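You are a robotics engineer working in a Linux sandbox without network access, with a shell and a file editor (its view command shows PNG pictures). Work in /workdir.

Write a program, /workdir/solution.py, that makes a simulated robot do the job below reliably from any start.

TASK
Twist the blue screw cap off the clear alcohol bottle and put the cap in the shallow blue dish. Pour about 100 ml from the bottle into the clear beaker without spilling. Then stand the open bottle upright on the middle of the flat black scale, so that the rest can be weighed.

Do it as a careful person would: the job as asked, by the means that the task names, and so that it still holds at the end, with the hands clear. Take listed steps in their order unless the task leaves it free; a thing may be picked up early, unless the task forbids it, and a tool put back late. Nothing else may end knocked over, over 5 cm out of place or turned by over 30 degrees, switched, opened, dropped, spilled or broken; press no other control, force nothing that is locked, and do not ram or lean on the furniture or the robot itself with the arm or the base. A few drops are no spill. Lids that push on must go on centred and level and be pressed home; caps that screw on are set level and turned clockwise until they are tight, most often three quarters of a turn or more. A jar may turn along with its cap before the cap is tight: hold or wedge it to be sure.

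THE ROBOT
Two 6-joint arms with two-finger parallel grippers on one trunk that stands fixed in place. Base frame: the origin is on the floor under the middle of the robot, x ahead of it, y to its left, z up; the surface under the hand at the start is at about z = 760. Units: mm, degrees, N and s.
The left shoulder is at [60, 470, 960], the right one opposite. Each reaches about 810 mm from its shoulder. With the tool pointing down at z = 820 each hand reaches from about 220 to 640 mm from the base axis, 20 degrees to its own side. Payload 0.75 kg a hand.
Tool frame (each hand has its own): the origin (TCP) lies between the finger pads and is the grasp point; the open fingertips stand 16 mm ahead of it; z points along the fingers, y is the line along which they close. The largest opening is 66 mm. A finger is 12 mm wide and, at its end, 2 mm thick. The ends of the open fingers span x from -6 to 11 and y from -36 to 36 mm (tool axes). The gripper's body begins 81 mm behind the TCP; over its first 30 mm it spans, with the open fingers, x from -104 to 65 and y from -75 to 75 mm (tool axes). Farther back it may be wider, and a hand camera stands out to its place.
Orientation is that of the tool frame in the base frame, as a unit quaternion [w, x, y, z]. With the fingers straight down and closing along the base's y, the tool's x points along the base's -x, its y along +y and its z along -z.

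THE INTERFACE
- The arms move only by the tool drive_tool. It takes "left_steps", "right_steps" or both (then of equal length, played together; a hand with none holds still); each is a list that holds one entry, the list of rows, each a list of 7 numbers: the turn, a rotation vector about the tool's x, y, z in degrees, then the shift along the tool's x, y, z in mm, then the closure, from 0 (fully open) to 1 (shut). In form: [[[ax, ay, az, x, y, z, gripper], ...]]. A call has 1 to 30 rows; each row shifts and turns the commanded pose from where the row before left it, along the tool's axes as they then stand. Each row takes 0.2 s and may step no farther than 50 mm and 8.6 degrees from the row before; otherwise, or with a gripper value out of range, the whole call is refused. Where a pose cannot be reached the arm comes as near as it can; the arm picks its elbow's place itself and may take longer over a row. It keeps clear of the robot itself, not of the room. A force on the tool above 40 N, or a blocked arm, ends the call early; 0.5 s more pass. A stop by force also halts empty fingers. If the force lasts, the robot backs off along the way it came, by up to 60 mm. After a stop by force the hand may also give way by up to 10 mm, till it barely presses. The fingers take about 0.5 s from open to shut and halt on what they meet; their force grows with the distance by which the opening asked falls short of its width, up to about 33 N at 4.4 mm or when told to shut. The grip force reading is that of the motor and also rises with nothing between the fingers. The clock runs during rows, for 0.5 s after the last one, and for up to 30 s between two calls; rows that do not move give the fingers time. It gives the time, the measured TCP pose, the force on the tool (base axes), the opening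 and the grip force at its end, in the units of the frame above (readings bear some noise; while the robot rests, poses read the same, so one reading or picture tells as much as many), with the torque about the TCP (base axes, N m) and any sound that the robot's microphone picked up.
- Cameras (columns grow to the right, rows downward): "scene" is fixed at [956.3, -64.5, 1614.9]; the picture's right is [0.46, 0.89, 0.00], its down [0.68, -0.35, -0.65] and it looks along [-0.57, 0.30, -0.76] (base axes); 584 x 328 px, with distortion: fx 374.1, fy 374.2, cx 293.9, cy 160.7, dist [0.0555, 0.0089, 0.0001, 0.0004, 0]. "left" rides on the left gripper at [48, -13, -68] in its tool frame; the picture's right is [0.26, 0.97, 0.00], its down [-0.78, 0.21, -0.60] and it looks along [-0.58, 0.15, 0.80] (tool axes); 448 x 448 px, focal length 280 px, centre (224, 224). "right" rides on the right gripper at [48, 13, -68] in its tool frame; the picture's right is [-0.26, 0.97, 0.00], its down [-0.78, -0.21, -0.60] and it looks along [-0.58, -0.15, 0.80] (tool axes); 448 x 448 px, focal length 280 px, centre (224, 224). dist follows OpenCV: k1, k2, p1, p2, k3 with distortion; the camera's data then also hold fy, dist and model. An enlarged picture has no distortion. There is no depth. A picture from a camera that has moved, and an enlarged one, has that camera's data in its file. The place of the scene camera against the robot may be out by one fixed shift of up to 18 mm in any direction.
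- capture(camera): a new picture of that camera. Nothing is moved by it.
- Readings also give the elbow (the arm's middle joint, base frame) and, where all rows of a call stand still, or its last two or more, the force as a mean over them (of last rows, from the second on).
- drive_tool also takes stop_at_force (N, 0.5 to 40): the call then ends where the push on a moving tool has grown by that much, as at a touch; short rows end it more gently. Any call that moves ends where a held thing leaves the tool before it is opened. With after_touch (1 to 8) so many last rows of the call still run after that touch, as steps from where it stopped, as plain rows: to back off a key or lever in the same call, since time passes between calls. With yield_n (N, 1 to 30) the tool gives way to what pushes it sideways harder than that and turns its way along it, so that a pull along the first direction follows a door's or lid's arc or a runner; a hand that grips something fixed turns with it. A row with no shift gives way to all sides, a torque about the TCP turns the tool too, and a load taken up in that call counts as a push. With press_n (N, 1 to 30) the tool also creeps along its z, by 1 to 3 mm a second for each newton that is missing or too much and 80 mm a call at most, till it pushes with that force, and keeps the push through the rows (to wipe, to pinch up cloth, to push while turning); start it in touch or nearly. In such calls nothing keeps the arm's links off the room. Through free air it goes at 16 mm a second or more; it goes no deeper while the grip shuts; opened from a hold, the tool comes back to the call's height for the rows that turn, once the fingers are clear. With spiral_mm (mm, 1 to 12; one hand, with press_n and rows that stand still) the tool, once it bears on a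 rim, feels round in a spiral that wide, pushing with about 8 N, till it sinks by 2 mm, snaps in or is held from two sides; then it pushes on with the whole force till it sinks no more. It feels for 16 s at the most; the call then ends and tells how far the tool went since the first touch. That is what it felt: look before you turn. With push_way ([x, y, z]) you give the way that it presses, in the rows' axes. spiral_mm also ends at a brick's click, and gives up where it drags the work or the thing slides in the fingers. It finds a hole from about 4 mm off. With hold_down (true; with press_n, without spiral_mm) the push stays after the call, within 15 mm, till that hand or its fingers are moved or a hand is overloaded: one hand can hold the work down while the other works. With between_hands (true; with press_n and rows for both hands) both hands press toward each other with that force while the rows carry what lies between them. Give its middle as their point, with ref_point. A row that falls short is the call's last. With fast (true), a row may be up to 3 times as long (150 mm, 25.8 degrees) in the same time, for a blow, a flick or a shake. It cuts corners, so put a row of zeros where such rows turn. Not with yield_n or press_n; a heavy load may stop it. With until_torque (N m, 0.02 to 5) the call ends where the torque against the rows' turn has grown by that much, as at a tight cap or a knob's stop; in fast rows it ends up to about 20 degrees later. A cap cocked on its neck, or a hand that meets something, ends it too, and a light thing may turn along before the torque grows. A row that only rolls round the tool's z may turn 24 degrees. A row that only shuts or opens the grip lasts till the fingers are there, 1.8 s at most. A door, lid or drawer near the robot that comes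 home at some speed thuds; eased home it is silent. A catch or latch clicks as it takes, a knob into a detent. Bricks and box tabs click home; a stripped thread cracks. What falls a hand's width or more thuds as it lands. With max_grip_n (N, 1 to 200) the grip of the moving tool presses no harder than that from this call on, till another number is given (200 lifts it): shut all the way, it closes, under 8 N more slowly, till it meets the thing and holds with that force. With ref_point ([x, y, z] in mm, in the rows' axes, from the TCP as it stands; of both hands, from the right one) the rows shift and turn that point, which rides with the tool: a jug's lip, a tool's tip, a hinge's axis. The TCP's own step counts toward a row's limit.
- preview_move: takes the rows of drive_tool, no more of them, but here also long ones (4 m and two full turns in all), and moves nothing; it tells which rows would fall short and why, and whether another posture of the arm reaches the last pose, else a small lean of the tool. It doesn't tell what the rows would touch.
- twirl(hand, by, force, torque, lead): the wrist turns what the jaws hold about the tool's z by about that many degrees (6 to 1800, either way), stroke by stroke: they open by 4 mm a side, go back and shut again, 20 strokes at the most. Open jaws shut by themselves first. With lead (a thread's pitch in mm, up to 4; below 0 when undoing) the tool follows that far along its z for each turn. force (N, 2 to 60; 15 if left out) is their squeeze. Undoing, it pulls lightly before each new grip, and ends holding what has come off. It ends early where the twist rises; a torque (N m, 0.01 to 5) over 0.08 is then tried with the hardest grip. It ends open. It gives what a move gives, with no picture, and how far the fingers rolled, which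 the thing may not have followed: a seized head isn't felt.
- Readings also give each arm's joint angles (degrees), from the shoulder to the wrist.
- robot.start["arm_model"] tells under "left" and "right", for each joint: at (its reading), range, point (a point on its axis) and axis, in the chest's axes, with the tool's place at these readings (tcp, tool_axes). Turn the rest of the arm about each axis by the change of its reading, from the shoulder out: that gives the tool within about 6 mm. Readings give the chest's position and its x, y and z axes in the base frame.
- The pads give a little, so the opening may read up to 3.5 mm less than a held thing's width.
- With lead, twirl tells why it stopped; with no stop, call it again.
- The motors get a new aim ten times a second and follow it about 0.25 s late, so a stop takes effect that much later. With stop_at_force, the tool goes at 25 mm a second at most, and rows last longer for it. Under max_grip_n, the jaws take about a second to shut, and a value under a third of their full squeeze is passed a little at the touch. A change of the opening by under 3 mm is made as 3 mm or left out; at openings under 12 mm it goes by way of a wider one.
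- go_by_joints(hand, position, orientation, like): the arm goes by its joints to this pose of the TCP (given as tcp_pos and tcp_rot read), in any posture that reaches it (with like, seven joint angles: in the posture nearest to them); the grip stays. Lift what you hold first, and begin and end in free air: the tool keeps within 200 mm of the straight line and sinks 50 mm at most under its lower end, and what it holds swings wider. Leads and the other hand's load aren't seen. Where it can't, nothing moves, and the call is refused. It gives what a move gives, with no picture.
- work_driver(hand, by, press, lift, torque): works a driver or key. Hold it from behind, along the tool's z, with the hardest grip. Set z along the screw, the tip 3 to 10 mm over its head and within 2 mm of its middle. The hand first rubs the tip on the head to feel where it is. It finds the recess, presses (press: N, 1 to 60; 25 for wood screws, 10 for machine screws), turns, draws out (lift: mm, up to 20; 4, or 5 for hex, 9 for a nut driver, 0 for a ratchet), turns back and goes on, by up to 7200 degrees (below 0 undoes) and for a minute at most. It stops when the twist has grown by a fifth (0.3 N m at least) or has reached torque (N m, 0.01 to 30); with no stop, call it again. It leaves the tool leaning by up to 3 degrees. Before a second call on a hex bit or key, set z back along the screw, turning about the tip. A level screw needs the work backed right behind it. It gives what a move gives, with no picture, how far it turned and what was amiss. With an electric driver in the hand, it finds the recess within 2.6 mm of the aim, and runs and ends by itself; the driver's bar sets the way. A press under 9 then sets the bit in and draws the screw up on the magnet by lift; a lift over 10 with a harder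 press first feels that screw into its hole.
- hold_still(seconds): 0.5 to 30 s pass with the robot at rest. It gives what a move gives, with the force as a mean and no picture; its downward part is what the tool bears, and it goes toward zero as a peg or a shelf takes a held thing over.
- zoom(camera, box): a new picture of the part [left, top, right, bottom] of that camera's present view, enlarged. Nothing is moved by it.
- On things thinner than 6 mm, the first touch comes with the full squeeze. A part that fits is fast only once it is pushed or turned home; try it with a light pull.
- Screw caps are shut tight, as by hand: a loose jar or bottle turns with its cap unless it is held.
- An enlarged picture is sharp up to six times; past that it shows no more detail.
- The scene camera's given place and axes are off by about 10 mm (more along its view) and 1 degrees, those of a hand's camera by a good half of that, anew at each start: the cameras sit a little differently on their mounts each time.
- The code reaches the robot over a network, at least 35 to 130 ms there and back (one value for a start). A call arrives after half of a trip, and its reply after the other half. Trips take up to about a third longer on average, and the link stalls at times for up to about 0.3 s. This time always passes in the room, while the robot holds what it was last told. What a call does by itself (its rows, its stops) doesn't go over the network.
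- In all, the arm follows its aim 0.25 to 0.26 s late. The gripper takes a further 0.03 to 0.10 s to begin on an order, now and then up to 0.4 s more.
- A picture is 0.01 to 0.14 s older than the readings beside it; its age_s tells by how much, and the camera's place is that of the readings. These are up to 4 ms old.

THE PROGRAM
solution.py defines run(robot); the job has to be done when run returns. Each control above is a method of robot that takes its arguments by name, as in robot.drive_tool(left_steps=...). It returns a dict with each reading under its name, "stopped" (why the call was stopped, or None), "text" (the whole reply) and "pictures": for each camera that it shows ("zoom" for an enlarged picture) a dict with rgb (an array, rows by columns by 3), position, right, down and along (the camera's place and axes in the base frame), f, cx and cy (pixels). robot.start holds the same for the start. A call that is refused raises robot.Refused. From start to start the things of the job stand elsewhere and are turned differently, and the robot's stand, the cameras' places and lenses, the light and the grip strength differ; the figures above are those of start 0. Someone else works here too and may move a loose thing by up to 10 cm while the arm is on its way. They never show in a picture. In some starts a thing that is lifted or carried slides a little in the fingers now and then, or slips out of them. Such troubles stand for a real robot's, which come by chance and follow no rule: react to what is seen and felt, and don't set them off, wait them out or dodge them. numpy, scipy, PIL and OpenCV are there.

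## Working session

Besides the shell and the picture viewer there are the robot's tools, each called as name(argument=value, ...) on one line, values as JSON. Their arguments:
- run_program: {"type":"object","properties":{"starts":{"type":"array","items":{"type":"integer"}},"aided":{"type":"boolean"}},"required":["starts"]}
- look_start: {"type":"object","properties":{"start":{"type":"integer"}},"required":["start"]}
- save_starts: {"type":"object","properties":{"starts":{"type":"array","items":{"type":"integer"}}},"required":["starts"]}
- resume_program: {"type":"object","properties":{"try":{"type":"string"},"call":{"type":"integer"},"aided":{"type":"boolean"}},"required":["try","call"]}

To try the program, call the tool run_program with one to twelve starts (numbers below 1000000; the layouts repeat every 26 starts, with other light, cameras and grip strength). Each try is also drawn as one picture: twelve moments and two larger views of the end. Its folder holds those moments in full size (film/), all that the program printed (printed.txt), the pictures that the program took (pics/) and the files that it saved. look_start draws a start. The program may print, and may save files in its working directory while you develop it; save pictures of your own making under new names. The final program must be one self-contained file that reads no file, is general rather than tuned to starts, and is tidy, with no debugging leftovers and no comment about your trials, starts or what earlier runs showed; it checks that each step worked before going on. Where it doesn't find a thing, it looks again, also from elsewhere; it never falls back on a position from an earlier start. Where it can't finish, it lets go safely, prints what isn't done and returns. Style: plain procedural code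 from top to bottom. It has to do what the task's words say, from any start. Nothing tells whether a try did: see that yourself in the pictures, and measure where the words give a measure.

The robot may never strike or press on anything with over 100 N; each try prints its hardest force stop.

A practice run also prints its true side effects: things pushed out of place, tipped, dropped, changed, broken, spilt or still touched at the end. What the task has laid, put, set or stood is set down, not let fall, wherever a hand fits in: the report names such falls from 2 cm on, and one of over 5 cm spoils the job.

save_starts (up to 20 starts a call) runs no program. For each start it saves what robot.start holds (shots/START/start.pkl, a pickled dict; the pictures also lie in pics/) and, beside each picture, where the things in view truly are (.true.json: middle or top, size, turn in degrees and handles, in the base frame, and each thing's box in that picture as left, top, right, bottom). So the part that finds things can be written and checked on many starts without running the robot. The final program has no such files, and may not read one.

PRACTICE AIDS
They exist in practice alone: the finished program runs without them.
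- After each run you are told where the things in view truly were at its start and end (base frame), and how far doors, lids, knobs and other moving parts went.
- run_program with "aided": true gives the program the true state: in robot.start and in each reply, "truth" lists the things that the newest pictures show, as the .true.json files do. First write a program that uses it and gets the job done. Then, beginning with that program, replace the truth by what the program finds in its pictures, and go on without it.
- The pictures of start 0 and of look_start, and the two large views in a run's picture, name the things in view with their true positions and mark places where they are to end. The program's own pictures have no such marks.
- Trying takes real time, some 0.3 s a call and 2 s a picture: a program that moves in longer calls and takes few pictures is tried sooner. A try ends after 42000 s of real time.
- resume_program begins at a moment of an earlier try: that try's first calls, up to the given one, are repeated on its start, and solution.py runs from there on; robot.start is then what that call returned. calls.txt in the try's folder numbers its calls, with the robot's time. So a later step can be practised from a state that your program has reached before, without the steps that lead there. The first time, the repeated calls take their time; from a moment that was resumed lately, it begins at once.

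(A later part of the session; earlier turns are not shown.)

run_program(starts=[9], aided=true)

```text
start 9: the program ran to its end; ended at 0 s after 0 calls; force stops 0; side effects: none; picture: runs/003_start9/film.png
truly, at the start (base frame, mm): alcohol bottle middle [535.0, 191.0, 854.0], turned -16.0 degrees; spare dish top [604.0, 20.0, 764.0], turned -90.0 degrees; lab beaker middle [584.0, -118.0, 807.0], turned -90.0 degrees; bench scale pan top [427.0, -70.0, 778.0], turned -90.0 degrees; lid middle [535.0, 190.0, 944.0], turned -16.0 degrees; count button middle [253.0, 148.0, 810.0], slid to -0.0 (shut 0.0, open 6.0); zero button middle [253.0, 108.0, 808.0], slid to -0.0 (shut 0.0, open 4.0); test button middle [430.0, 285.0, 828.0], slid to -0.0 (shut 0.0, open 4.0); bench scale tare button middle [323.0, -125.0, 779.0], slid to -0.0 (shut 0.0, open 2.0); bench scale middle [409.0, -70.0, 769.0], turned -90.0 degrees; tester hood middle [536.0, 340.0, 862.0], turned to -0.0 degrees (shut 0.0, open 100.0); tester power switch middle [430.0, 400.0, 825.0], turned to 0.0 degrees (shut 0.0, open 24.0); lens cleaning brush middle [500.0, -225.0, 776.0], turned 2.0 degrees; alcohol pump middle [704.0, 80.0, 918.0], slid to -0.0 (shut 0.0, open 13.0); greased lens barrel middle [442.0, -420.0, 872.0], turned -136.0 degrees; spare blue dish middle [604.0, 20.0, 772.0], turned -90.0 degrees
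truly, at the end (base frame, mm): alcohol bottle middle [535.0, 191.0, 854.0], turned -16.0 degrees; spare dish top [604.0, 20.0, 764.0], turned -90.0 degrees; lab beaker middle [584.0, -118.0, 807.0], turned -90.0 degrees; bench scale pan top [427.0, -70.0, 778.0], turned -90.0 degrees; lid middle [535.0, 190.0, 944.0], turned -16.0 degrees; count button middle [253.0, 148.0, 810.0], slid to -0.0 (shut 0.0, open 6.0); zero button middle [253.0, 108.0, 808.0], slid to -0.0 (shut 0.0, open 4.0); test button middle [430.0, 285.0, 828.0], slid to -0.0 (shut 0.0, open 4.0); bench scale tare button middle [323.0, -125.0, 779.0], slid to -0.0 (shut 0.0, open 2.0); bench scale middle [409.0, -70.0, 769.0], turned -90.0 degrees; tester hood middle [536.0, 340.0, 862.0], turned to -0.0 degrees (shut 0.0, open 100.0); tester power switch middle [430.0, 400.0, 825.0], turned to 0.0 degrees (shut 0.0, open 24.0); lens cleaning brush middle [500.0, -225.0, 776.0], turned 2.0 degrees; alcohol pump middle [704.0, 80.0, 918.0], slid to -0.0 (shut 0.0, open 13.0); greased lens barrel middle [442.0, -420.0, 872.0], turned -136.0 degrees; spare blue dish middle [604.0, 20.0, 772.0], turned -90.0 degrees
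truly, parts that move: count button slides from 0 (shut) to 6 (open) mm: -0 at the start, -0 to -0 on the way, -0 at the end; zero button slides from 0 (shut) to 4 (open) mm: -0 at the start, -0 to -0 on the way, -0 at the end; test button slides from 0 (shut) to 4 (open) mm: -0 at the start, -0 to -0 on the way, -0 at the end; bench scale tare button slides from 0 (shut) to 2 (open) mm: -0 at the start, -0 to -0 on the way, -0 at the end; tester hood turns from 0 (shut) to 100 (open) degrees: -0 at the start, -0 to -0 on the way, -0 at the end; tester power switch turns from 0 (shut) to 24 (open) degrees: 0 at the start, 0 to 0 on the way, 0 at the end; alcohol pump slides from 0 (shut) to 13 (open) mm: -0 at the start, -0 to -0 on the way, -0 at the end
 [535.0, 190.0, 944.0], 'size': [34.0, 34.0, 16.0], 'yaw': -16.0, 'tilt': 1, 'foot_top_z': [935.0, 952.0]}, {'name': 'count button', 'centre': [253.0, 148.0, 810.0], 'handles': [[253.0, 148.0, 814.0]], 'moves': 'slides', 'axis': [0.0, 0.0, -1.0], 'now': -0.0, 'shut_open': [0.0, 6.0]}, {'name': 'zero button', 'centre': [253.0, 108.0, 808.0], 'handles': [[253.0, 108.0, 812.0]], 'moves': 'slides', 'axis': [0.0, 0.0, -1.0], 'now': -0.0, 'shut_open': [0.0, 4.0]}, {'name': 'test button', 'centre': [430.0, 285.0, 828.0], 'handles': [[430.0, 285.0, 832.0]], 'moves': 'slides', 'axis': [0.0, 0.0, -1.0], 'now': -0.0, 'shut_open': [0.0, 4.0]}, {'name': 'bench scale tare button', 'centre': [323.0, -125.0, 779.0], 'handles': [[323.0, -125.0, 781.0]], 'moves': 'slides', 'axis': [0.0, 0.0, -1.0], 'now': -0.0, 'shut_open': [0.0, 2.0]}, {'name': 'bench scale', 'centre': [409.0, -70.0, 769.0], 'size': [170.0, 220.0, 18.0], 'yaw': -90.0, 'tilt': 0, 'foot_top_z': [760.0, 778.0]}, {'name': 'tester hood', 'centre': [536.0, 340.0, 862.0], 'handles':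 [[474.0, 340.0, 871.0]], 'moves': 'turns', 'axis': [0.0, 1.0, 0.0], 'pivot': [596.0, 340.0, 828.0], 'now': -0.0, 'shut_open': [0.0, 100.0]}, {'name': 'tester power switch', 'centre': [430.0, 400.0, 825.0], 'handles': [[421.0, 400.0, 828.0], [439.0, 400.0, 828.0]], 'moves': 'turns', 'axis': [0.0, -1.0, 0.0], 'pivot': [430.0, 400.0, 824.0], 'now': 0.0, 'shut_open': [0.0, 24.0]}, {'name': 'lens cleaning brush', 'centre': [500.0, -225.0, 776.0], 'size': [210.0, 9.0, 8.0], 'yaw': 2.0, 'tilt': 0, 'foot_top_z': [772.0, 780.0]}, {'name': 'alcohol pump', 'centre': [704.0, 80.0, 918.0], 'handles': [[730.0, 80.0, 927.0]], 'moves': 'slides', 'axis': [0.0, 0.0, -1.0], 'now': -0.0, 'shut_open': [0.0, 13.0]}, {'name': 'greased lens barrel', 'centre': [442.0, -420.0, 872.0], 'size': [24.0, 24.0, 36.0], 'yaw': -136.0, 'tilt': 0, 'foot_top_z': [854.0, 890.0]}, {'name': 'spare blue dish', 'centre': [604.0, 20.0, 772.0], 'size': [123.0, 120.0, 25.0], 'yaw': -90.0, 'tilt': 0, 'foot_top_z': [760.0, 785.0]}]
['Refused', '__class__', '__delattr__', '__dict__', '__dir__', '__doc__', '__eq__', '__firstlineno__', '__format__', '__ge__', '__getattr__', '__getattribute__', '__getstate__', '__gt__', '__hash__', '__init__', '__init_subclass__', '__le__', '__lt__', '__module__', '__ne__', '__new__', '__reduce__', '__reduce_ex__', '__repr__', '__setattr__', '__sizeof__', '__static_attributes__', '__str__', '__subclasshook__', '__weakref__', '_answer', '_n', 'start']
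```

```bash
cd /workdir; cat > solution.py <<'E'
import numpy as np, cv2
def run(robot):
    print(robot.start.keys())
    tr = robot.start.get("truth")
    p = robot.start['pictures']['scene']
    for t in tr:
        if t['name'] in ('alcohol bottle','lab beaker','spare blue dish','bench scale'):
            c=np.array(t['centre'])-p['position']
            z=c@p['along']; u=p['f']*(c@p['right'])/z+p['cx']; v=p['f']*(c@p['down'])/z+p['cy']
            h=p['f']*130/z
            box=[int(max(0,u-h)),int(max(0,v-h)),int(min(584,u+h)),int(min(328,v+h))]
            r=robot.zoom(camera='scene',box=box)
            print(t['name'],box,r['text'],{k:(v.shape if k=='rgb' else v) for k,v in r['pictures']['zoom'].items()})
    r=robot.capture(camera='left'); print(r['text'], r.keys())
    r=robot.drive_tool(left_steps=[[[0,0,0,0,0,-10,0]]]); print(r['text'], r.keys(), r['pictures'].keys())
    r=robot.preview_move(left_steps=[[[0,0,0,0,0,-1000,0]]]); print(r['text'], r.keys())
    r=robot.hold_still(seconds=1); print(r['text'], r.keys())
E
```

```text
(no output)
```

run_program(starts=[2,5], aided=true)

```text
start 2: the program ran to its end; ended at 3 s after 8 calls; force stops 0; side effects: none; picture: runs/004_start2/film.png
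truly, at the start (base frame, mm): alcohol bottle middle [530.0, 127.0, 854.0], turned 66.0 degrees; spare dish top [571.0, -30.0, 764.0], turned -90.0 degrees; lab beaker middle [551.0, -168.0, 807.0], turned -90.0 degrees; bench scale pan top [394.0, -120.0, 778.0], turned -90.0 degrees; lid middle [530.0, 127.0, 943.0], turned 66.0 degrees; count button middle [253.0, 98.0, 810.0], slid to -0.0 (shut 0.0, open 6.0); test button middle [430.0, 235.0, 828.0], slid to -0.0 (shut 0.0, open 4.0); zero button middle [253.0, 58.0, 808.0], slid to -0.0 (shut 0.0, open 4.0); bench scale tare button middle [290.0, -175.0, 779.0], slid to -0.0 (shut 0.0, open 2.0); bench scale middle [376.0, -120.0, 769.0], turned -90.0 degrees; tester power switch middle [430.0, 350.0, 825.0], turned to 0.0 degrees (shut 0.0, open 24.0); tester hood middle [536.0, 290.0, 862.0], turned to -0.0 degrees (shut 0.0, open 100.0); lens cleaning brush middle [500.0, -275.0, 776.0], turned 2.0 degrees; grease pump middle [701.0, -130.0, 938.0], slid to -0.0 (shut 0.0, open 13.0); spare blue dish middle [571.0, -30.0, 772.0], turned -90.0 degrees; sample lens barrel middle [585.0, -350.0, 790.0], turned -90.0 degrees
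truly, at the end (base frame, mm): alcohol bottle middle [530.0, 127.0, 854.0], turned 66.0 degrees; spare dish top [571.0, -30.0, 764.0], turned -90.0 degrees; lab beaker middle [551.0, -168.0, 807.0], turned -90.0 degrees; bench scale pan top [394.0, -120.0, 778.0], turned -90.0 degrees; lid middle [530.0, 127.0, 943.0], turned 66.0 degrees; count button middle [253.0, 98.0, 810.0], slid to -0.0 (shut 0.0, open 6.0); test button middle [430.0, 235.0, 828.0], slid to -0.0 (shut 0.0, open 4.0); bench scale tare button middle [290.0, -175.0, 779.0], slid to -0.0 (shut 0.0, open 2.0); zero button middle [253.0, 58.0, 808.0], slid to -0.0 (shut 0.0, open 4.0); bench scale middle [376.0, -120.0, 769.0], turned -90.0 degrees; tester power switch middle [430.0, 350.0, 825.0], turned to 0.0 degrees (shut 0.0, open 24.0); tester hood middle [536.0, 290.0, 862.0], turned to -0.0 degrees (shut 0.0, open 100.0); lens cleaning brush middle [500.0, -275.0, 776.0], turned 2.0 degrees; grease pump middle [701.0, -130.0, 938.0], slid to -0.0 (shut 0.0, open 13.0); spare blue dish middle [571.0, -30.0, 772.0], turned -90.0 degrees; sample lens barrel middle [585.0, -350.0, 790.0], turned -90.0 degrees
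truly, parts that move: count button slides from 0 (shut) to 6 (open) mm: -0 at the start, -0 to -0 on the way, -0 at the end; test button slides from 0 (shut) to 4 (open) mm: -0 at the start, -0 to -0 on the way, -0 at the end; zero button slides from 0 (shut) to 4 (open) mm: -0 at the start, -0 to -0 on the way, -0 at the end; bench scale tare button slides from 0 (shut) to 2 (open) mm: -0 at the start, -0 to -0 on the way, -0 at the end; tester power switch turns from 0 (shut) to 24 (open) degrees: 0 at the start, 0 to 0 on the way, 0 at the end; tester hood turns from 0 (shut) to 100 (open) degrees: -0 at the start, -0 to -0 on the way, -0 at the end; grease pump slides from 0 (shut) to 13 (open) mm: -0 at the start, -0 to -0 on the way, -0 at the end
 [-0.18, -0.26, 0.04]
left_gripper_width: 66.1
left_finger_force: 0.0
left_joint angles: [50.2, 7.5, 0.0, 78.8, 0.1, 94.8, 50.1]
left_elbow: [123.0, 394.1, 1250.0]
right_tcp_pos: [324.1, -143.5, 1060.6]
right_tcp_rot: [-0.004, 0.0, 1.0, -0.005]
right_force: [-3.2, -3.6, -3.7]
right_torque: [0.14, -0.25, -0.02]
right_gripper_width: 66.1
right_finger_force: 0.0
right_joint angles: [51.1, 12.6, 0.0, 73.5, 0.0, 94.7, 51.0]
right_elbow: [138.0, -373.9, 1240.0]
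left joints allow a turn about the tool's z of: [220.0, -120.0]
chest position: [0.0, -0.0, 960.1]
chest axes: [[1.0, 0.0, 0.0], [0.0, 1.0, 0.0], [0.0, 0.0, 1.0]] dict_keys(['stopped', 'text', 'time', 'left_tcp_pos', 'left_tcp_rot', 'left_force', 'left_torque', 'left_gripper_width', 'left_finger_force', 'left_joint angles', 'left_elbow', 'right_tcp_pos', 'right_tcp_rot', 'right_force', 'right_torque', 'right_gripper_width', 'right_finger_force', 'right_joint angles', 'right_elbow', "left joints allow a turn about the tool's z of", 'chest position', 'chest axes', 'truth', 'pictures']) dict_keys([])
left hand would fall short: row 1 (row 1: joint 5 at its end (1 is at the shoulder); short by 874.0 mm and 0.0 degrees; no clear posture reaches the last pose from here) dict_keys(['stopped', 'text', 'left hand would fall short', 'truth', 'pictures'])
time: 2.8
left_tcp_pos: [312.2, 167.1, 1069.8]
left_tcp_rot: [-0.006, 0.0, 1.0, 0.006]
left_force: [-8.7, 9.4, -8.3]
left_mean force: [-8.75, 9.67, -9.46]
left_torque: [-0.13, -0.25, 0.01]
left_gripper_width: 66.1
left_finger_force: 0.0
left_joint angles: [50.2, 7.5, 0.0, 78.6, 0.1, 94.9, 50.1]
left_elbow: [123.0, 394.1, 1250.0]
right_tcp_pos: [324.2, -143.5, 1060.7]
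right_tcp_rot: [-0.004, 0.0, 1.0, -0.005]
right_force: [-2.3, -2.6, -1.6]
right_mean force: [-2.64, -2.95, -2.68]
right_torque: [0.11, -0.19, -0.01]
right_gripper_width: 66.1
right_finger_force: 0.0
right_joint angles: [51.0, 12.6, 0.0, 73.5, 0.0, 94.8, 51.0]
right_elbow: [138.0, -373.9, 1240.0]
chest position: [0.0, -0.0, 960.1]
chest axes: [[1.0, 0.0, 0.0], [0.0, 1.0, 0.0], [0.0, 0.0, 1.0]] dict_keys(['stopped', 'text', 'time', 'left_tcp_pos', 'left_tcp_rot', 'left_force', 'left_mean force', 'left_torque', 'left_gripper_width', 'left_finger_force', 'left_joint angles', 'left_elbow', 'right_tcp_pos', 'right_tcp_rot', 'right_force', 'right_mean force', 'right_torque', 'right_gripper_width', 'right_finger_force', 'right_joint angles', 'right_elbow', 'chest position', 'chest axes', 'truth', 'pictures'])

start 5: the program ran to its end; ended at 3 s after 7 calls; force stops 0; side effects: none; picture: runs/004_start5/film.png
truly, at the start (base frame, mm): alcohol bottle middle [475.0, 120.0, 854.0], turned -106.0 degrees; spare dish top [604.0, 70.0, 764.0], turned -90.0 degrees; lab beaker middle [584.0, -68.0, 807.0], turned -90.0 degrees; bench scale pan top [427.0, -20.0, 778.0], turned -90.0 degrees; lid middle [475.0, 120.0, 943.0], turned -106.0 degrees; count button middle [303.0, 198.0, 810.0], slid to -0.0 (shut 0.0, open 6.0); zero button middle [303.0, 158.0, 808.0], slid to -0.0 (shut 0.0, open 4.0); bench scale tare button middle [323.0, -75.0, 779.0], slid to -0.0 (shut 0.0, open 2.0); bench scale middle [409.0, -20.0, 769.0], turned -90.0 degrees; test button middle [480.0, 335.0, 828.0], slid to -0.0 (shut 0.0, open 4.0); greased lens barrel middle [492.0, -370.0, 872.0], turned -136.0 degrees; tester power switch middle [480.0, 450.0, 825.0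], turned to 0.0 degrees (shut 0.0, open 24.0); tester hood middle [586.0, 390.0, 862.0], turned to -0.0 degrees (shut 0.0, open 100.0); greased lens barrel middle [537.0, -360.0, 872.0], turned 154.0 degrees; lens cleaning brush middle [550.0, -175.0, 776.0], turned 2.0 degrees
truly, at the end (base frame, mm): alcohol bottle middle [475.0, 120.0, 854.0], turned -106.0 degrees; spare dish top [604.0, 70.0, 764.0], turned -90.0 degrees; lab beaker middle [584.0, -68.0, 807.0], turned -90.0 degrees; bench scale pan top [427.0, -20.0, 778.0], turned -90.0 degrees; lid middle [475.0, 120.0, 943.0], turned -106.0 degrees; count button middle [303.0, 198.0, 810.0], slid to -0.0 (shut 0.0, open 6.0); zero button middle [303.0, 158.0, 808.0], slid to -0.0 (shut 0.0, open 4.0); bench scale tare button middle [323.0, -75.0, 779.0], slid to -0.0 (shut 0.0, open 2.0); bench scale middle [409.0, -20.0, 769.0], turned -90.0 degrees; test button middle [480.0, 335.0, 828.0], slid to -0.0 (shut 0.0, open 4.0); greased lens barrel middle [492.0, -370.0, 872.0], turned -136.0 degrees; greased lens barrel middle [537.0, -360.0, 872.0], turned 154.0 degrees; lens cleaning brush middle [550.0, -175.0, 776.0], turned 2.0 degrees; tester power switch middle [480.0, 450.0, 825.0], turned to 0.0 degrees (shut 0.0, open 24.0); tester hood middle [586.0, 390.0, 862.0], turned to -0.0 degrees (shut 0.0, open 100.0)
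truly, parts that move: count button slides from 0 (shut) to 6 (open) mm: -0 at the start, -0 to -0 on the way, -0 at the end; zero button slides from 0 (shut) to 4 (open) mm: -0 at the start, -0 to -0 on the way, -0 at the end; bench scale tare button slides from 0 (shut) to 2 (open) mm: -0 at the start, -0 to -0 on the way, -0 at the end; test button slides from 0 (shut) to 4 (open) mm: -0 at the start, -0 to -0 on the way, -0 at the end; tester power switch turns from 0 (shut) to 24 (open) degrees: 0 at the start, 0 to 0 on the way, 0 at the end; tester hood turns from 0 (shut) to 100 (open) degrees: -0 at the start, -0 to -0 on the way, -0 at the end
 -0.36, 0.03]
left_gripper_width: 66.0
left_finger_force: 0.0
left_joint angles: [49.3, 2.0, 0.0, 72.9, 0.1, 105.6, 49.2]
left_elbow: [106.1, 416.9, 1257.9]
right_tcp_pos: [270.0, -104.8, 1112.0]
right_tcp_rot: [-0.003, -0.001, 1.0, -0.005]
right_force: [-1.3, -2.6, -2.5]
right_torque: [0.15, -0.22, 0.01]
right_gripper_width: 66.0
right_finger_force: 0.0
right_joint angles: [60.1, 14.7, 0.0, 60.6, 0.1, 105.5, 60.0]
right_elbow: [127.1, -353.9, 1235.0]
left joints allow a turn about the tool's z of: [220.0, -120.0]
chest position: [0.2, 0.1, 960.1]
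chest axes: [[1.0, 0.0, 0.0], [0.0, 1.0, 0.0], [0.0, 0.0, 1.0]] dict_keys(['stopped', 'text', 'time', 'left_tcp_pos', 'left_tcp_rot', 'left_force', 'left_torque', 'left_gripper_width', 'left_finger_force', 'left_joint angles', 'left_elbow', 'right_tcp_pos', 'right_tcp_rot', 'right_force', 'right_torque', 'right_gripper_width', 'right_finger_force', 'right_joint angles', 'right_elbow', "left joints allow a turn about the tool's z of", 'chest position', 'chest axes', 'truth', 'pictures']) dict_keys([])
left hand would fall short: row 1 (row 1: joint 5 at its end (1 is at the shoulder); short by 921.0 mm and 0.0 degrees; no clear posture reaches the last pose from here) dict_keys(['stopped', 'text', 'left hand would fall short', 'truth', 'pictures'])
time: 2.5
left_tcp_pos: [293.2, 198.7, 1138.0]
left_tcp_rot: [-0.003, 0.0, 1.0, 0.003]
left_force: [-9.8, 10.4, -12.2]
left_mean force: [-10.4, 11.2, -13.2]
left_torque: [-0.4, -0.22, -0.01]
left_gripper_width: 66.0
left_finger_force: 0.1
left_joint angles: [49.3, 2.0, 0.0, 72.5, 0.1, 105.9, 49.3]
left_elbow: [106.1, 416.9, 1257.9]
right_tcp_pos: [270.0, -104.8, 1112.1]
right_tcp_rot: [-0.003, -0.001, 1.0, -0.005]
right_force: [-0.9, -1.9, -2.1]
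right_mean force: [-1.36, -2.35, -2.11]
right_torque: [0.07, -0.2, -0.02]
right_gripper_width: 66.0
right_finger_force: 0.0
right_joint angles: [60.1, 14.7, 0.0, 60.6, 0.1, 105.5, 60.0]
right_elbow: [127.1, -353.9, 1235.0]
chest position: [0.2, 0.1, 960.1]
chest axes: [[1.0, 0.0, 0.0], [0.0, 1.0, 0.0], [0.0, 0.0, 1.0]] dict_keys(['stopped', 'text', 'time', 'left_tcp_pos', 'left_tcp_rot', 'left_force', 'left_mean force', 'left_torque', 'left_gripper_width', 'left_finger_force', 'left_joint angles', 'left_elbow', 'right_tcp_pos', 'right_tcp_rot', 'right_force', 'right_mean force', 'right_torque', 'right_gripper_width', 'right_finger_force', 'right_joint angles', 'right_elbow', 'chest position', 'chest axes', 'truth', 'pictures'])
```

```bash
cd /workdir; ls -R runs/004_start2 | head -40; head -c 1500 runs/004_start2/printed.txt; cat runs/004_start2/calls.txt | cut -c1-200; python3 -c "
from PIL import Image
import glob
fs=sorted(glob.glob('runs/004_start2/pics/*zoom*.png'))+sorted(glob.glob('runs/004_start5/pics/*zoom*.png'))
print([Image.open(f).size for f in fs])
W=Image.new('RGB',(448*4,448*2))
for j,f in enumerate(fs):
    W.paste(Image.open(f),((j%4)*448,(j//4)*448))
W.save('/tmp/a.png')
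"
```

```text
runs/004_start2:
calls.txt
film
film.png
pics
printed.txt
solution.py

runs/004_start2/film:
00_0s.png
01_0s.png
02_0s.png
03_0s.png
04_0s.png
05_0s.png
06_3s.png
07_3s.png
08_3s.png
09_3s.png
10_3s.png
11_3s.png

runs/004_start2/pics:
000_left.json
000_left.png
000_right.json
000_right.png
000_scene.json
000_scene.png
001_zoom.json
001_zoom.png
002_zoom.json
002_zoom.png
003_zoom.json
003_zoom.png
004_zoom.json
004_zoom.png
005_left.json
005_left.png
dict_keys(['stopped', 'text', 'time', 'left_tcp_pos', 'left_tcp_rot', 'left_force', 'left_torque', 'left_gripper_width', 'left_finger_force', 'left_joint angles', 'left_elbow', 'right_tcp_pos', 'right_tcp_rot', 'right_force', 'right_torque', 'right_gripper_width', 'right_finger_force', 'right_joint angles', 'right_elbow', 'chest position', 'chest axes', 'truth', 'pictures', 'arm_model'])
alcohol bottle [331, 124, 444, 237] 2.90 times; it has an f, cx and cy of its own {'position': array([ 695.2, -574. , 1350.3]), 'right': array([0.8582, 0.5133, 0.    ]), 'down': array([ 0.2772, -0.4634, -0.8417]), 'along': array([-0.432 ,  0.7223, -0.54  ]), 'f': 1061.4, 'cx': 22.4, 'cy': 106.3, 'age_s': 0.043, 'rgb': (327, 584, 3)}
lab beaker [268, 216, 414, 328] 2.96 times; it has an f, cx and cy of its own {'position': array([ 695.2, -574. , 1350.3]), 'right': array([0.8582, 0.5133, 0.    ]), 'down': array([ 0.2772, -0.4634, -0.8417]), 'along': array([-0.432 ,  0.7223, -0.54  ]), 'f': 1083.4, 'cx': 153.7, 'cy': -162.9, 'age_s': 0.046, 'rgb': (327, 584, 3)}
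bench scale [213, 189, 335, 310] 2.73 times; it has an f, cx and cy of its own {'position': array([ 695.2, -574. , 1350.3]), 'right': array([0.8582, 0.5133, 0.    ]), 'down': array([ 0.2772, -0.4634, -0.8417]), 'along': array([-0.432 ,  0.7223, -0.54  ]), 'f': 999.5, 'cx': 346.0, 'cy': -77.2, 'age_s': 0.026, 'rgb': (327, 584, 3)}
spare blue dish [314, 194, 439, 319] 2.65 times; it has an f, cx and cy of its own {'position': array([ 695.21 0.1 s zoom
2 0.1 s zoom
3 0.2 s zoom
4 0.3 s zoom
5 0.3 s capture
6 1.1 s drive_tool
7 1.2 s preview_move
8 2.8 s hold_still
[(584, 327), (584, 327), (584, 327), (584, 327), (584, 327), (584, 327), (584, 327)]
```

View /tmp/a.png

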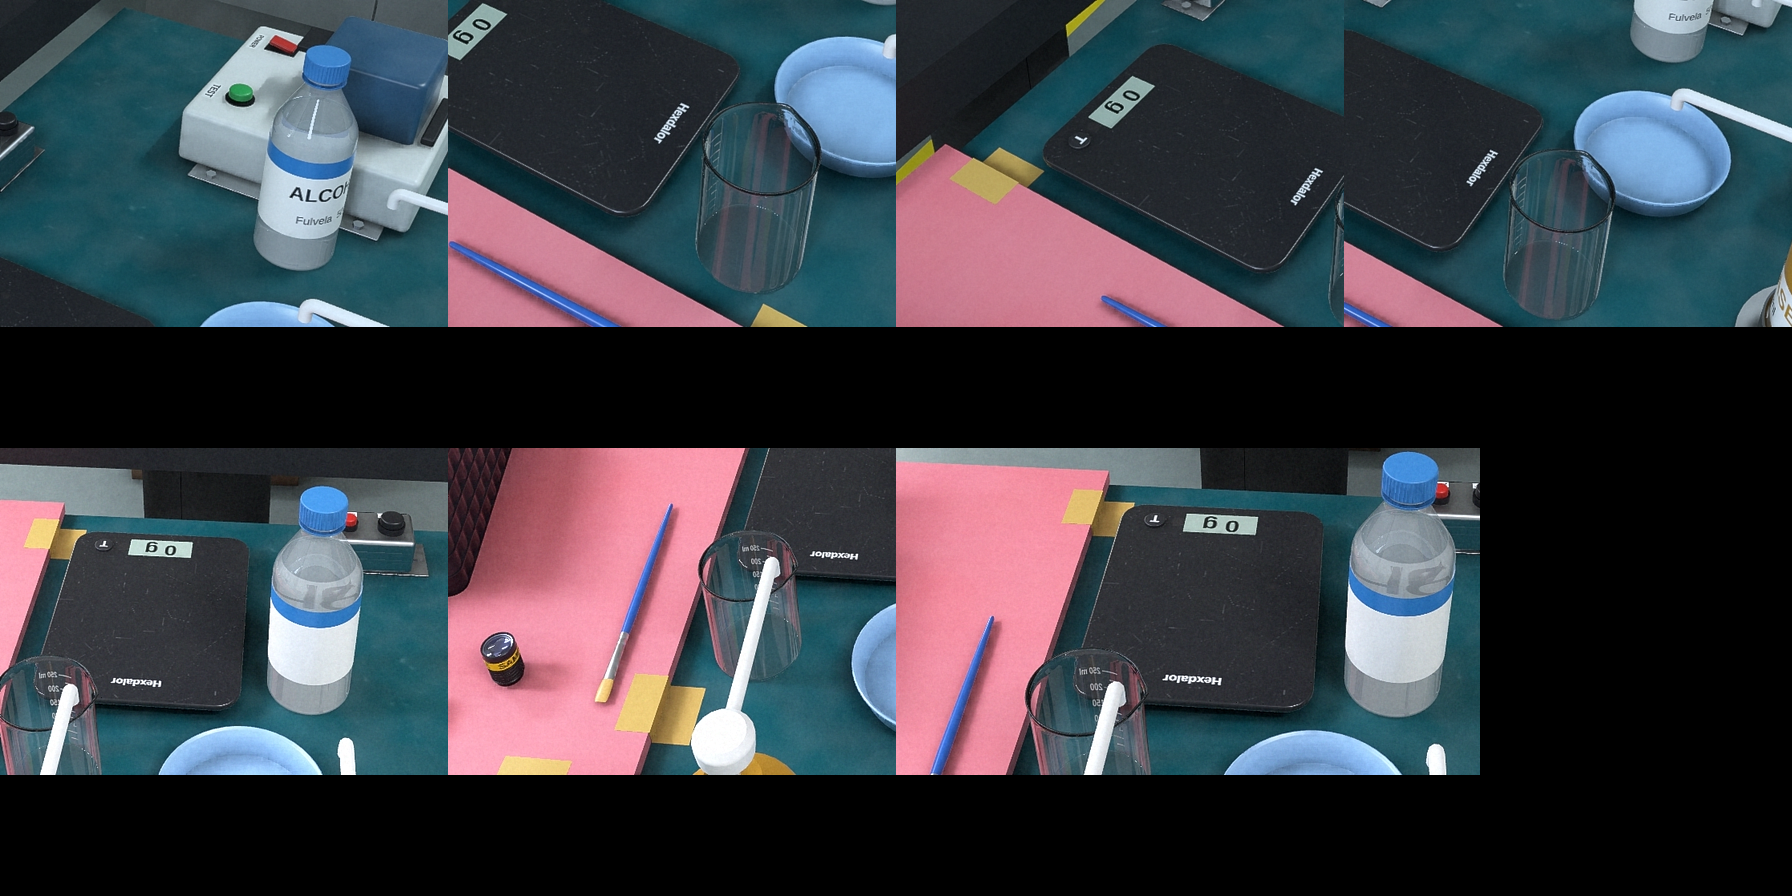

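```bash
cd /workdir; cat > solution.py <<'E'
import numpy as np, cv2
def run(robot):
    tr = robot.start.get("truth")
    p = robot.start['pictures']['scene']
    t=[t for t in tr if t['name']=='alcohol bottle'][0]
    for dz,hh in ((0,110),(75,40),(30,40),(-20,40),(-70,40)):
            c=np.array(t['centre'])+[0,0,dz]-p['position']
            z=c@p['along']; u=p['f']*(c@p['right'])/z+p['cx']; v=p['f']*(c@p['down'])/z+p['cy']
            h=p['f']*hh/z
            box=[int(max(0,u-h)),int(max(0,v-h)),int(min(584,u+h)),int(min(328,v+h))]
            r=robot.zoom(camera='scene',box=box)
E
```

```text
(no output)
```

run_program(starts=[21], aided=true)

```text
start 21: the program ran to its end; ended at 1 s after 5 calls; force stops 0; side effects: none; picture: runs/005_start21/film.png
truly, at the start (base frame, mm): alcohol bottle middle [387.0, 130.0, 854.0], turned -51.0 degrees; spare dish top [558.0, 70.0, 764.0], turned -90.0 degrees; lab beaker middle [538.0, -68.0, 807.0], turned -90.0 degrees; bench scale pan top [381.0, -20.0, 778.0], turned -90.0 degrees; lid middle [387.0, 130.0, 943.0], turned -51.0 degrees; count button middle [253.0, 198.0, 810.0], slid to -0.0 (shut 0.0, open 6.0); zero button middle [253.0, 158.0, 808.0], slid to -0.0 (shut 0.0, open 4.0); bench scale tare button middle [277.0, -75.0, 779.0], slid to -0.0 (shut 0.0, open 2.0); bench scale middle [363.0, -20.0, 769.0], turned -90.0 degrees; test button middle [430.0, 335.0, 828.0], slid to -0.0 (shut 0.0, open 4.0); tester hood middle [536.0, 390.0, 862.0], turned to -0.0 degrees (shut 0.0, open 100.0); lens cleaning brush middle [500.0, -175.0, 776.0], turned 2.0 degrees; tester power switch middle [430.0, 450.0, 825.0], turned to 0.0 degrees (shut 0.0, open 24.0); greased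 lens barrel middle [442.0, -370.0, 872.0], turned -136.0 degrees; spare blue dish middle [558.0, 70.0, 772.0], turned -90.0 degrees; greased lens barrel middle [487.0, -360.0, 872.0], turned 154.0 degrees
truly, at the end (base frame, mm): alcohol bottle middle [387.0, 130.0, 854.0], turned -51.0 degrees; spare dish top [558.0, 70.0, 764.0], turned -90.0 degrees; lab beaker middle [538.0, -68.0, 807.0], turned -90.0 degrees; bench scale pan top [381.0, -20.0, 778.0], turned -90.0 degrees; lid middle [387.0, 130.0, 943.0], turned -51.0 degrees; count button middle [253.0, 198.0, 810.0], slid to -0.0 (shut 0.0, open 6.0); zero button middle [253.0, 158.0, 808.0], slid to -0.0 (shut 0.0, open 4.0); bench scale tare button middle [277.0, -75.0, 779.0], slid to -0.0 (shut 0.0, open 2.0); bench scale middle [363.0, -20.0, 769.0], turned -90.0 degrees; test button middle [430.0, 335.0, 828.0], slid to -0.0 (shut 0.0, open 4.0); tester hood middle [536.0, 390.0, 862.0], turned to -0.0 degrees (shut 0.0, open 100.0); lens cleaning brush middle [500.0, -175.0, 776.0], turned 2.0 degrees; tester power switch middle [430.0, 450.0, 825.0], turned to 0.0 degrees (shut 0.0, open 24.0); greased lens barrel middle [442.0, -370.0, 872.0], turned -136.0 degrees; spare blue dish middle [558.0, 70.0, 772.0], turned -90.0 degrees; greased lens barrel middle [487.0, -360.0, 872.0], turned 154.0 degrees
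truly, parts that move: count button slides from 0 (shut) to 6 (open) mm: -0 at the start, -0 to -0 on the way, -0 at the end; zero button slides from 0 (shut) to 4 (open) mm: -0 at the start, -0 to -0 on the way, -0 at the end; bench scale tare button slides from 0 (shut) to 2 (open) mm: -0 at the start, -0 to -0 on the way, -0 at the end; test button slides from 0 (shut) to 4 (open) mm: -0 at the start, -0 to -0 on the way, -0 at the end; tester hood turns from 0 (shut) to 100 (open) degrees: -0 at the start, -0 to -0 on the way, -0 at the end; tester power switch turns from 0 (shut) to 24 (open) degrees: 0 at the start, 0 to 0 on the way, 0 at the end
```

```bash
cd /workdir; cat > mont.py <<'E'
import sys,glob
from PIL import Image, ImageDraw
# usage: mont.py out cols scale files...
out,cols,sc=sys.argv[1],int(sys.argv[2]),float(sys.argv[3]); fs=sys.argv[4:]
ims=[Image.open(f).convert('RGB') for f in fs]
ims=[i.resize((int(i.width*sc),int(i.height*sc)),Image.LANCZOS) if sc!=1 else i for i in ims]
w=max(i.width for i in ims);h=max(i.height for i in ims)
rows=(len(ims)+cols-1)//cols
W=Image.new('RGB',(w*cols,h*rows))
for j,i in enumerate(ims):
    ImageDraw.Draw(i).text((3,3),'/'.join(fs[j].split('/')[-3:]).replace('pics/','').replace('.png',''),fill=(255,255,0))
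    W.paste(i,((j%cols)*w,(j//cols)*h))
W.save(out)
E
python3 mont.py /tmp/a.png 2 1.3 runs/005_start21/pics/00[1-5]_zoom.png; cat runs/005_start21/pics/00[1-5]_zoom.json
```

```text
{"position": [941.4, -257.5, 1330.8], "right": [0.4514, 0.8923, 0.0], "down": [0.4699, -0.2377, -0.8501], "along": [-0.7586, 0.3837, -0.5266], "f": 1226.0, "cx": 152.2, "cy": 87.7, "age_s": 0.034}{"position": [941.4, -257.5, 1330.8], "right": [0.4514, 0.8923, 0.0], "down": [0.4699, -0.2377, -0.8501], "along": [-0.7586, 0.3837, -0.5266], "f": 3180.5, "cx": -93.5, "cy": 209.6, "age_s": 0.024}{"position": [941.4, -257.5, 1330.8], "right": [0.4514, 0.8923, 0.0], "down": [0.4699, -0.2377, -0.8501], "along": [-0.7586, 0.3837, -0.5266], "f": 3267.4, "cx": -90.6, "cy": 61.0, "age_s": 0.042}{"position": [941.4, -257.5, 1330.8], "right": [0.4514, 0.8923, 0.0], "down": [0.4699, -0.2377, -0.8501], "along": [-0.7586, 0.3837, -0.5266], "f": 3367.1, "cx": -88.0, "cy": -115.4, "age_s": 0.036}{"position": [941.4, -257.5, 1330.8], "right": [0.4514, 0.8923, 0.0], "down": [0.4699, -0.2377, -0.8501], "along": [-0.7586, 0.3837, -0.5266], "f": 3464.7, "cx": -89.1, "cy": -282.3, "age_s": 0.027}
```

View /tmp/a.png

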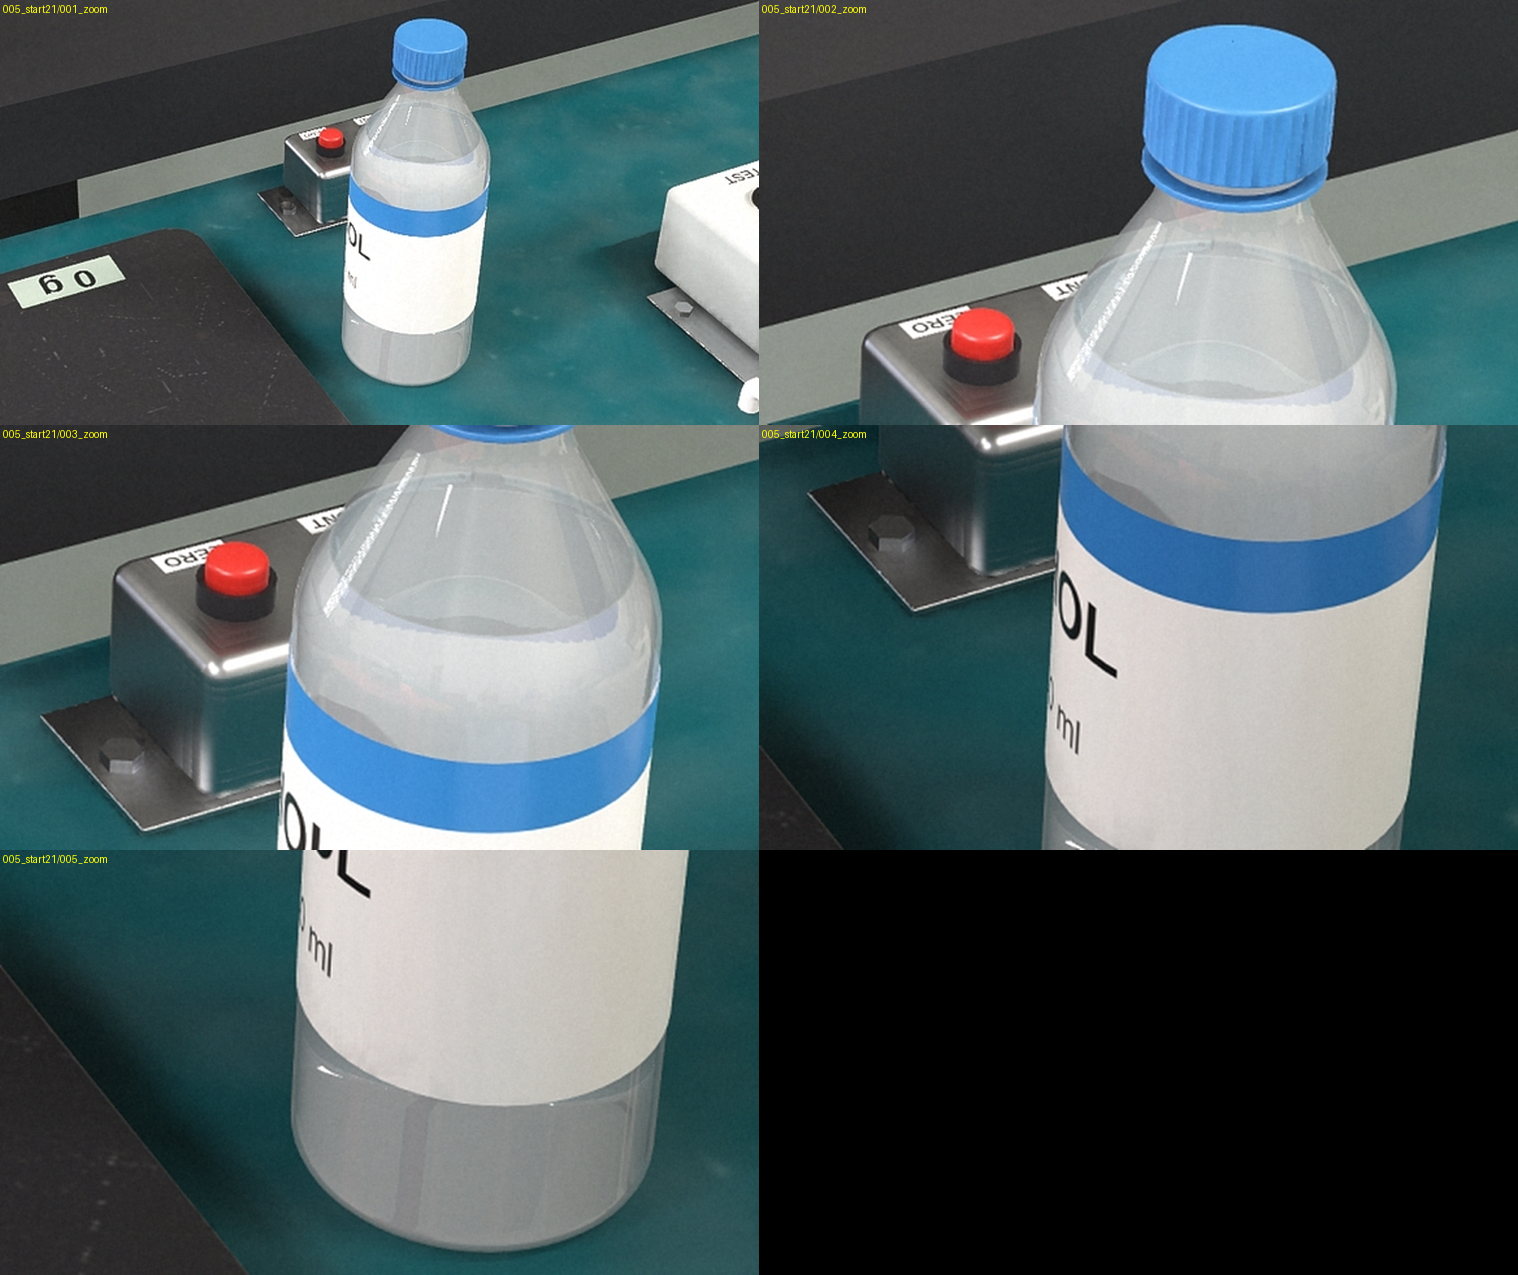

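```bash
cd /workdir; mkdir -p dev; cat > dev/kin.py <<'E'
import numpy as np, cv2, pickle
from scipy.spatial.transform import Rotation as Rot
np.set_printoptions(precision=1, suppress=True, linewidth=170)
def unit(v):
    v=np.asarray(v,float); return v/np.linalg.norm(v)
def rotv(v): return Rot.from_rotvec(np.asarray(v,float),degrees=True).as_matrix()
def logr(R): return Rot.from_matrix(R).as_rotvec(degrees=True)
def q2m(q): return Rot.from_quat([q[1],q[2],q[3],q[0]]).as_matrix()
def m2q(R):
    x,y,z,w=Rot.from_matrix(R).as_quat(); return [float(w),float(x),float(y),float(z)]
def toolR(az,pitch,roll=0):
    "pitch below horizontal; roll 0: tool x points down"
    a,p=np.radians([az,pitch])
    z=np.array([np.cos(a)*np.cos(p),np.sin(a)*np.cos(p),-np.sin(p)])
    y=np.array([-np.sin(a),np.cos(a),0])
    return np.column_stack([np.cross(y,z),y,z])@rotv([0,0,roll])
def fk(model,q,chest=np.array([0,0,960.])):
    R=np.eye(3);t=np.zeros(3);pts=[]
    for i in range(7):
        p=np.array(model['point'][i]);pts.append(R@p+t+chest)
        ax=np.array(model['axis'][i])
        if not ax.any(): continue
        Ri=rotv(unit(ax)*(q[i]-model['at'][i]))
        t=R@(p-Ri@p)+t;R=R@Ri
    return R@np.array(model['tcp'])+t+chest,R@np.array(model['tool_axes']).T,pts
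def pose(r,h): return np.array(r[h+'_tcp_pos'],float),q2m(r[h+'_tcp_rot'])
E
cat > /tmp/t.py <<'E'
exec(open('dev/kin.py').read())
s=pickle.load(open('shots/0/start.pkl','rb'))
for h in ('left','right'):
    m=s['arm_model'][h]
    for q in ([0,0,0,0,0,0,0],[0,0,0,90,0,0,0],[30,0,0,90,0,0,0],[0,30,0,90,0,0,0],[0,0,0,90,0,30,0],[0,0,0,90,30,0,0],[0,0,0,90,0,0,30]):
        p,R,pts=fk(m,q); print(h,q,p,R.T.round(2).tolist(),'elbow',pts[3],'wrist',pts[5])
E
python3 /tmp/t.py
```

```text
left [0, 0, 0, 0, 0, 0, 0] [ 119.5  469.9 1759.7] [[1.0, -0.0, 0.0], [0.0, 1.0, 0.0], [-0.0, -0.0, 1.0]] elbow [ 119.5  470.  1260. ] wrist [ 119.5  470.  1560. ]
left [0, 0, 0, 90, 0, 0, 0] [ 619.3  469.9 1260. ] [[0.0, -0.0, -1.0], [0.0, 1.0, -0.0], [1.0, 0.0, 0.0]] elbow [ 119.5  470.  1260. ] wrist [ 419.6  470.  1260. ]
left [30, 0, 0, 90, 0, 0, 0] [ 544.3  190.3 1260. ] [[0.0, -0.0, -1.0], [0.5, 0.87, -0.0], [0.87, -0.5, 0.0]] elbow [ 111.6  440.2 1260. ] wrist [ 371.4  290.2 1260. ]
left [0, 30, 0, 90, 0, 0, 0] [694.4 469.9 940.2] [[-0.5, -0.0, -0.87], [-0.0, 1.0, -0.0], [0.87, 0.0, -0.5]] elbow [ 261.5  470.  1190. ] wrist [ 521.4  470.  1040. ]
left [0, 0, 0, 90, 0, 30, 0] [ 592.6  469.9 1160.2] [[-0.5, -0.0, -0.87], [-0.0, 1.0, -0.0], [0.87, 0.0, -0.5]] elbow [ 119.5  470.  1260. ] wrist [ 419.6  470.  1260. ]
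left [0, 0, 0, 90, 30, 0, 0] [ 619.3  470.  1260.1] [[0.0, -0.5, -0.87], [-0.0, 0.87, -0.5], [1.0, 0.0, 0.0]] elbow [ 119.5  470.  1260. ] wrist [ 419.6  470.  1260. ]
left [0, 0, 0, 90, 0, 0, 30] [ 619.3  470.  1260.1] [[0.0, -0.5, -0.87], [-0.0, 0.87, -0.5], [1.0, 0.0, 0.0]] elbow [ 119.5  470.  1260. ] wrist [ 419.6  470.  1260. ]
right [0, 0, 0, 0, 0, 0, 0] [ 119.5 -470.  1759.7] [[1.0, 0.0, 0.0], [-0.0, 1.0, -0.0], [-0.0, 0.0, 1.0]] elbow [ 119.6 -470.  1260. ] wrist [ 119.6 -470.  1560. ]
right [0, 0, 0, 90, 0, 0, 0] [ 619.3 -470.  1260.1] [[0.0, 0.0, -1.0], [-0.0, 1.0, 0.0], [1.0, 0.0, 0.0]] elbow [ 119.6 -470.  1260. ] wrist [ 419.6 -470.  1260. ]
right [30, 0, 0, 90, 0, 0, 0] [ 544.3 -190.3 1260.1] [[0.0, 0.0, -1.0], [-0.5, 0.87, 0.0], [0.87, 0.5, 0.0]] elbow [ 111.6 -440.2 1260. ] wrist [ 371.4 -290.2 1260. ]
right [0, 30, 0, 90, 0, 0, 0] [ 694.4 -470.   940.2] [[-0.5, 0.0, -0.87], [0.0, 1.0, 0.0], [0.87, 0.0, -0.5]] elbow [ 261.6 -470.  1190. ] wrist [ 521.4 -470.  1040.1]
right [0, 0, 0, 90, 0, 30, 0] [ 592.5 -470.  1160.2] [[-0.5, 0.0, -0.87], [0.0, 1.0, 0.0], [0.87, 0.0, -0.5]] elbow [ 119.6 -470.  1260. ] wrist [ 419.6 -470.  1260. ]
right [0, 0, 0, 90, 30, 0, 0] [ 619.3 -470.  1260.1] [[0.0, 0.5, -0.87], [-0.0, 0.87, 0.5], [1.0, -0.0, 0.0]] elbow [ 119.6 -470.  1260. ] wrist [ 419.6 -470.  1260.1]
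right [0, 0, 0, 90, 0, 0, 30] [ 619.3 -470.  1260.1] [[0.0, 0.5, -0.87], [-0.0, 0.87, 0.5], [1.0, -0.0, 0.0]] elbow [ 119.6 -470.  1260. ] wrist [ 419.6 -470.  1260. ]
```

```bash
cd /workdir; cat > dev/mot.py <<'E'
class S: pass
def init(robot):
    S.robot=robot; S.r=robot.start
    S.cmd={h:pose(robot.start,h) for h in ('left','right')}
    S.grip={'left':0.0,'right':0.0}
def rows_to(h,p,R,g,step=30,turn=6,n=None):
    p0,R0=S.cmd[h]
    w=logr(R0.T@R)
    n=n or max(1,int(np.ceil(max(np.linalg.norm(p-p0)/step,np.linalg.norm(w)/turn))))
    rows=[]
    for i in range(n):
        Ri=R0@rotv(w*i/n)
        rows.append([*map(float,w/n),*map(float,Ri.T@(p-p0)/n),float(g)])
    return rows
def show(h,tag=''):
    r=S.r;p,R=pose(r,h)
    print(f"{tag:10s} t={r['time']} {h[0]} p={p} dp={p-S.cmd[h][0]} dw={logr(R@S.cmd[h][1].T)} F={np.array(r[h+'_force'])} T={r[h+'_torque']} w={r[h+'_gripper_width']} gf={r[h+'_finger_force']} q={r[h+'_joint angles']} {r['stopped'] or ''}")
def move(h,p=None,R=None,g=None,step=30,turn=6,tag='',n=None,**kw):
    p=S.cmd[h][0] if p is None else np.array(p,float); R=S.cmd[h][1] if R is None else R
    if g is not None: S.grip[h]=g
    rows=rows_to(h,p,R,S.grip[h],step,turn,n)
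    for i in range(0,len(rows),30):
        S.r=S.robot.drive_tool(**{h+'_steps':[rows[i:i+30]]},**kw)
        if S.r['stopped']: break
    S.cmd[h]=(p,R)
    show(h,tag)
    if S.r['stopped']: S.cmd[h]=pose(S.r,h); print(S.r['text'][:400])
    return S.r
def truth(name,r=None):
    for t in (r or S.r).get('truth',[]):
        if t['name']==name: return t
def zoom_at(c,hh,cam='scene'):
    p=S.robot.start['pictures']['scene'] if cam=='scene' else S.robot.capture(camera=cam)['pictures'][cam]
    H,W=p['rgb'].shape[:2]
    c=np.array(c)-p['position']
    z=c@p['along']; u=p['f']*(c@p['right'])/z+p['cx']; v=p['f']*(c@p['down'])/z+p['cy']
    h=p['f']*hh/z
    return S.robot.zoom(camera=cam,box=[int(max(0,u-h)),int(max(0,v-h)),int(min(W,u+h)),int(min(H,v+h))])
E
cat > dev/e1.py <<'E'
def run(robot):
    init(robot)
    b=np.array(truth('alcohol bottle')['centre'])
    move('left',[300,400,1100],tag='away')
    az=np.degrees(np.arctan2(b[1]+470,b[0]-60))
    R=toolR(az,15)
    z=R[:,2]
    g=np.array([b[0],b[1],850])
    move('right',g-z*130+[0,0,120],R,tag='pre0')
    for i in range(3): move('right',tag='zero')
    move('right',g-z*100,R,tag='pre')
    for i in range(3): move('right',tag='zero')
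    r=robot.capture(camera='right'); print(r['text']); print(r['truth'][:3])
    move('right',g-z*50,R,tag='pre')
    zoom_at(g,100)
    r=robot.capture(camera='right')
E
cat > mk.sh <<'E'
cat dev/kin.py dev/mot.py "$@" > solution.py
E
sh mk.sh dev/e1.py
```

```text
(no output)
```

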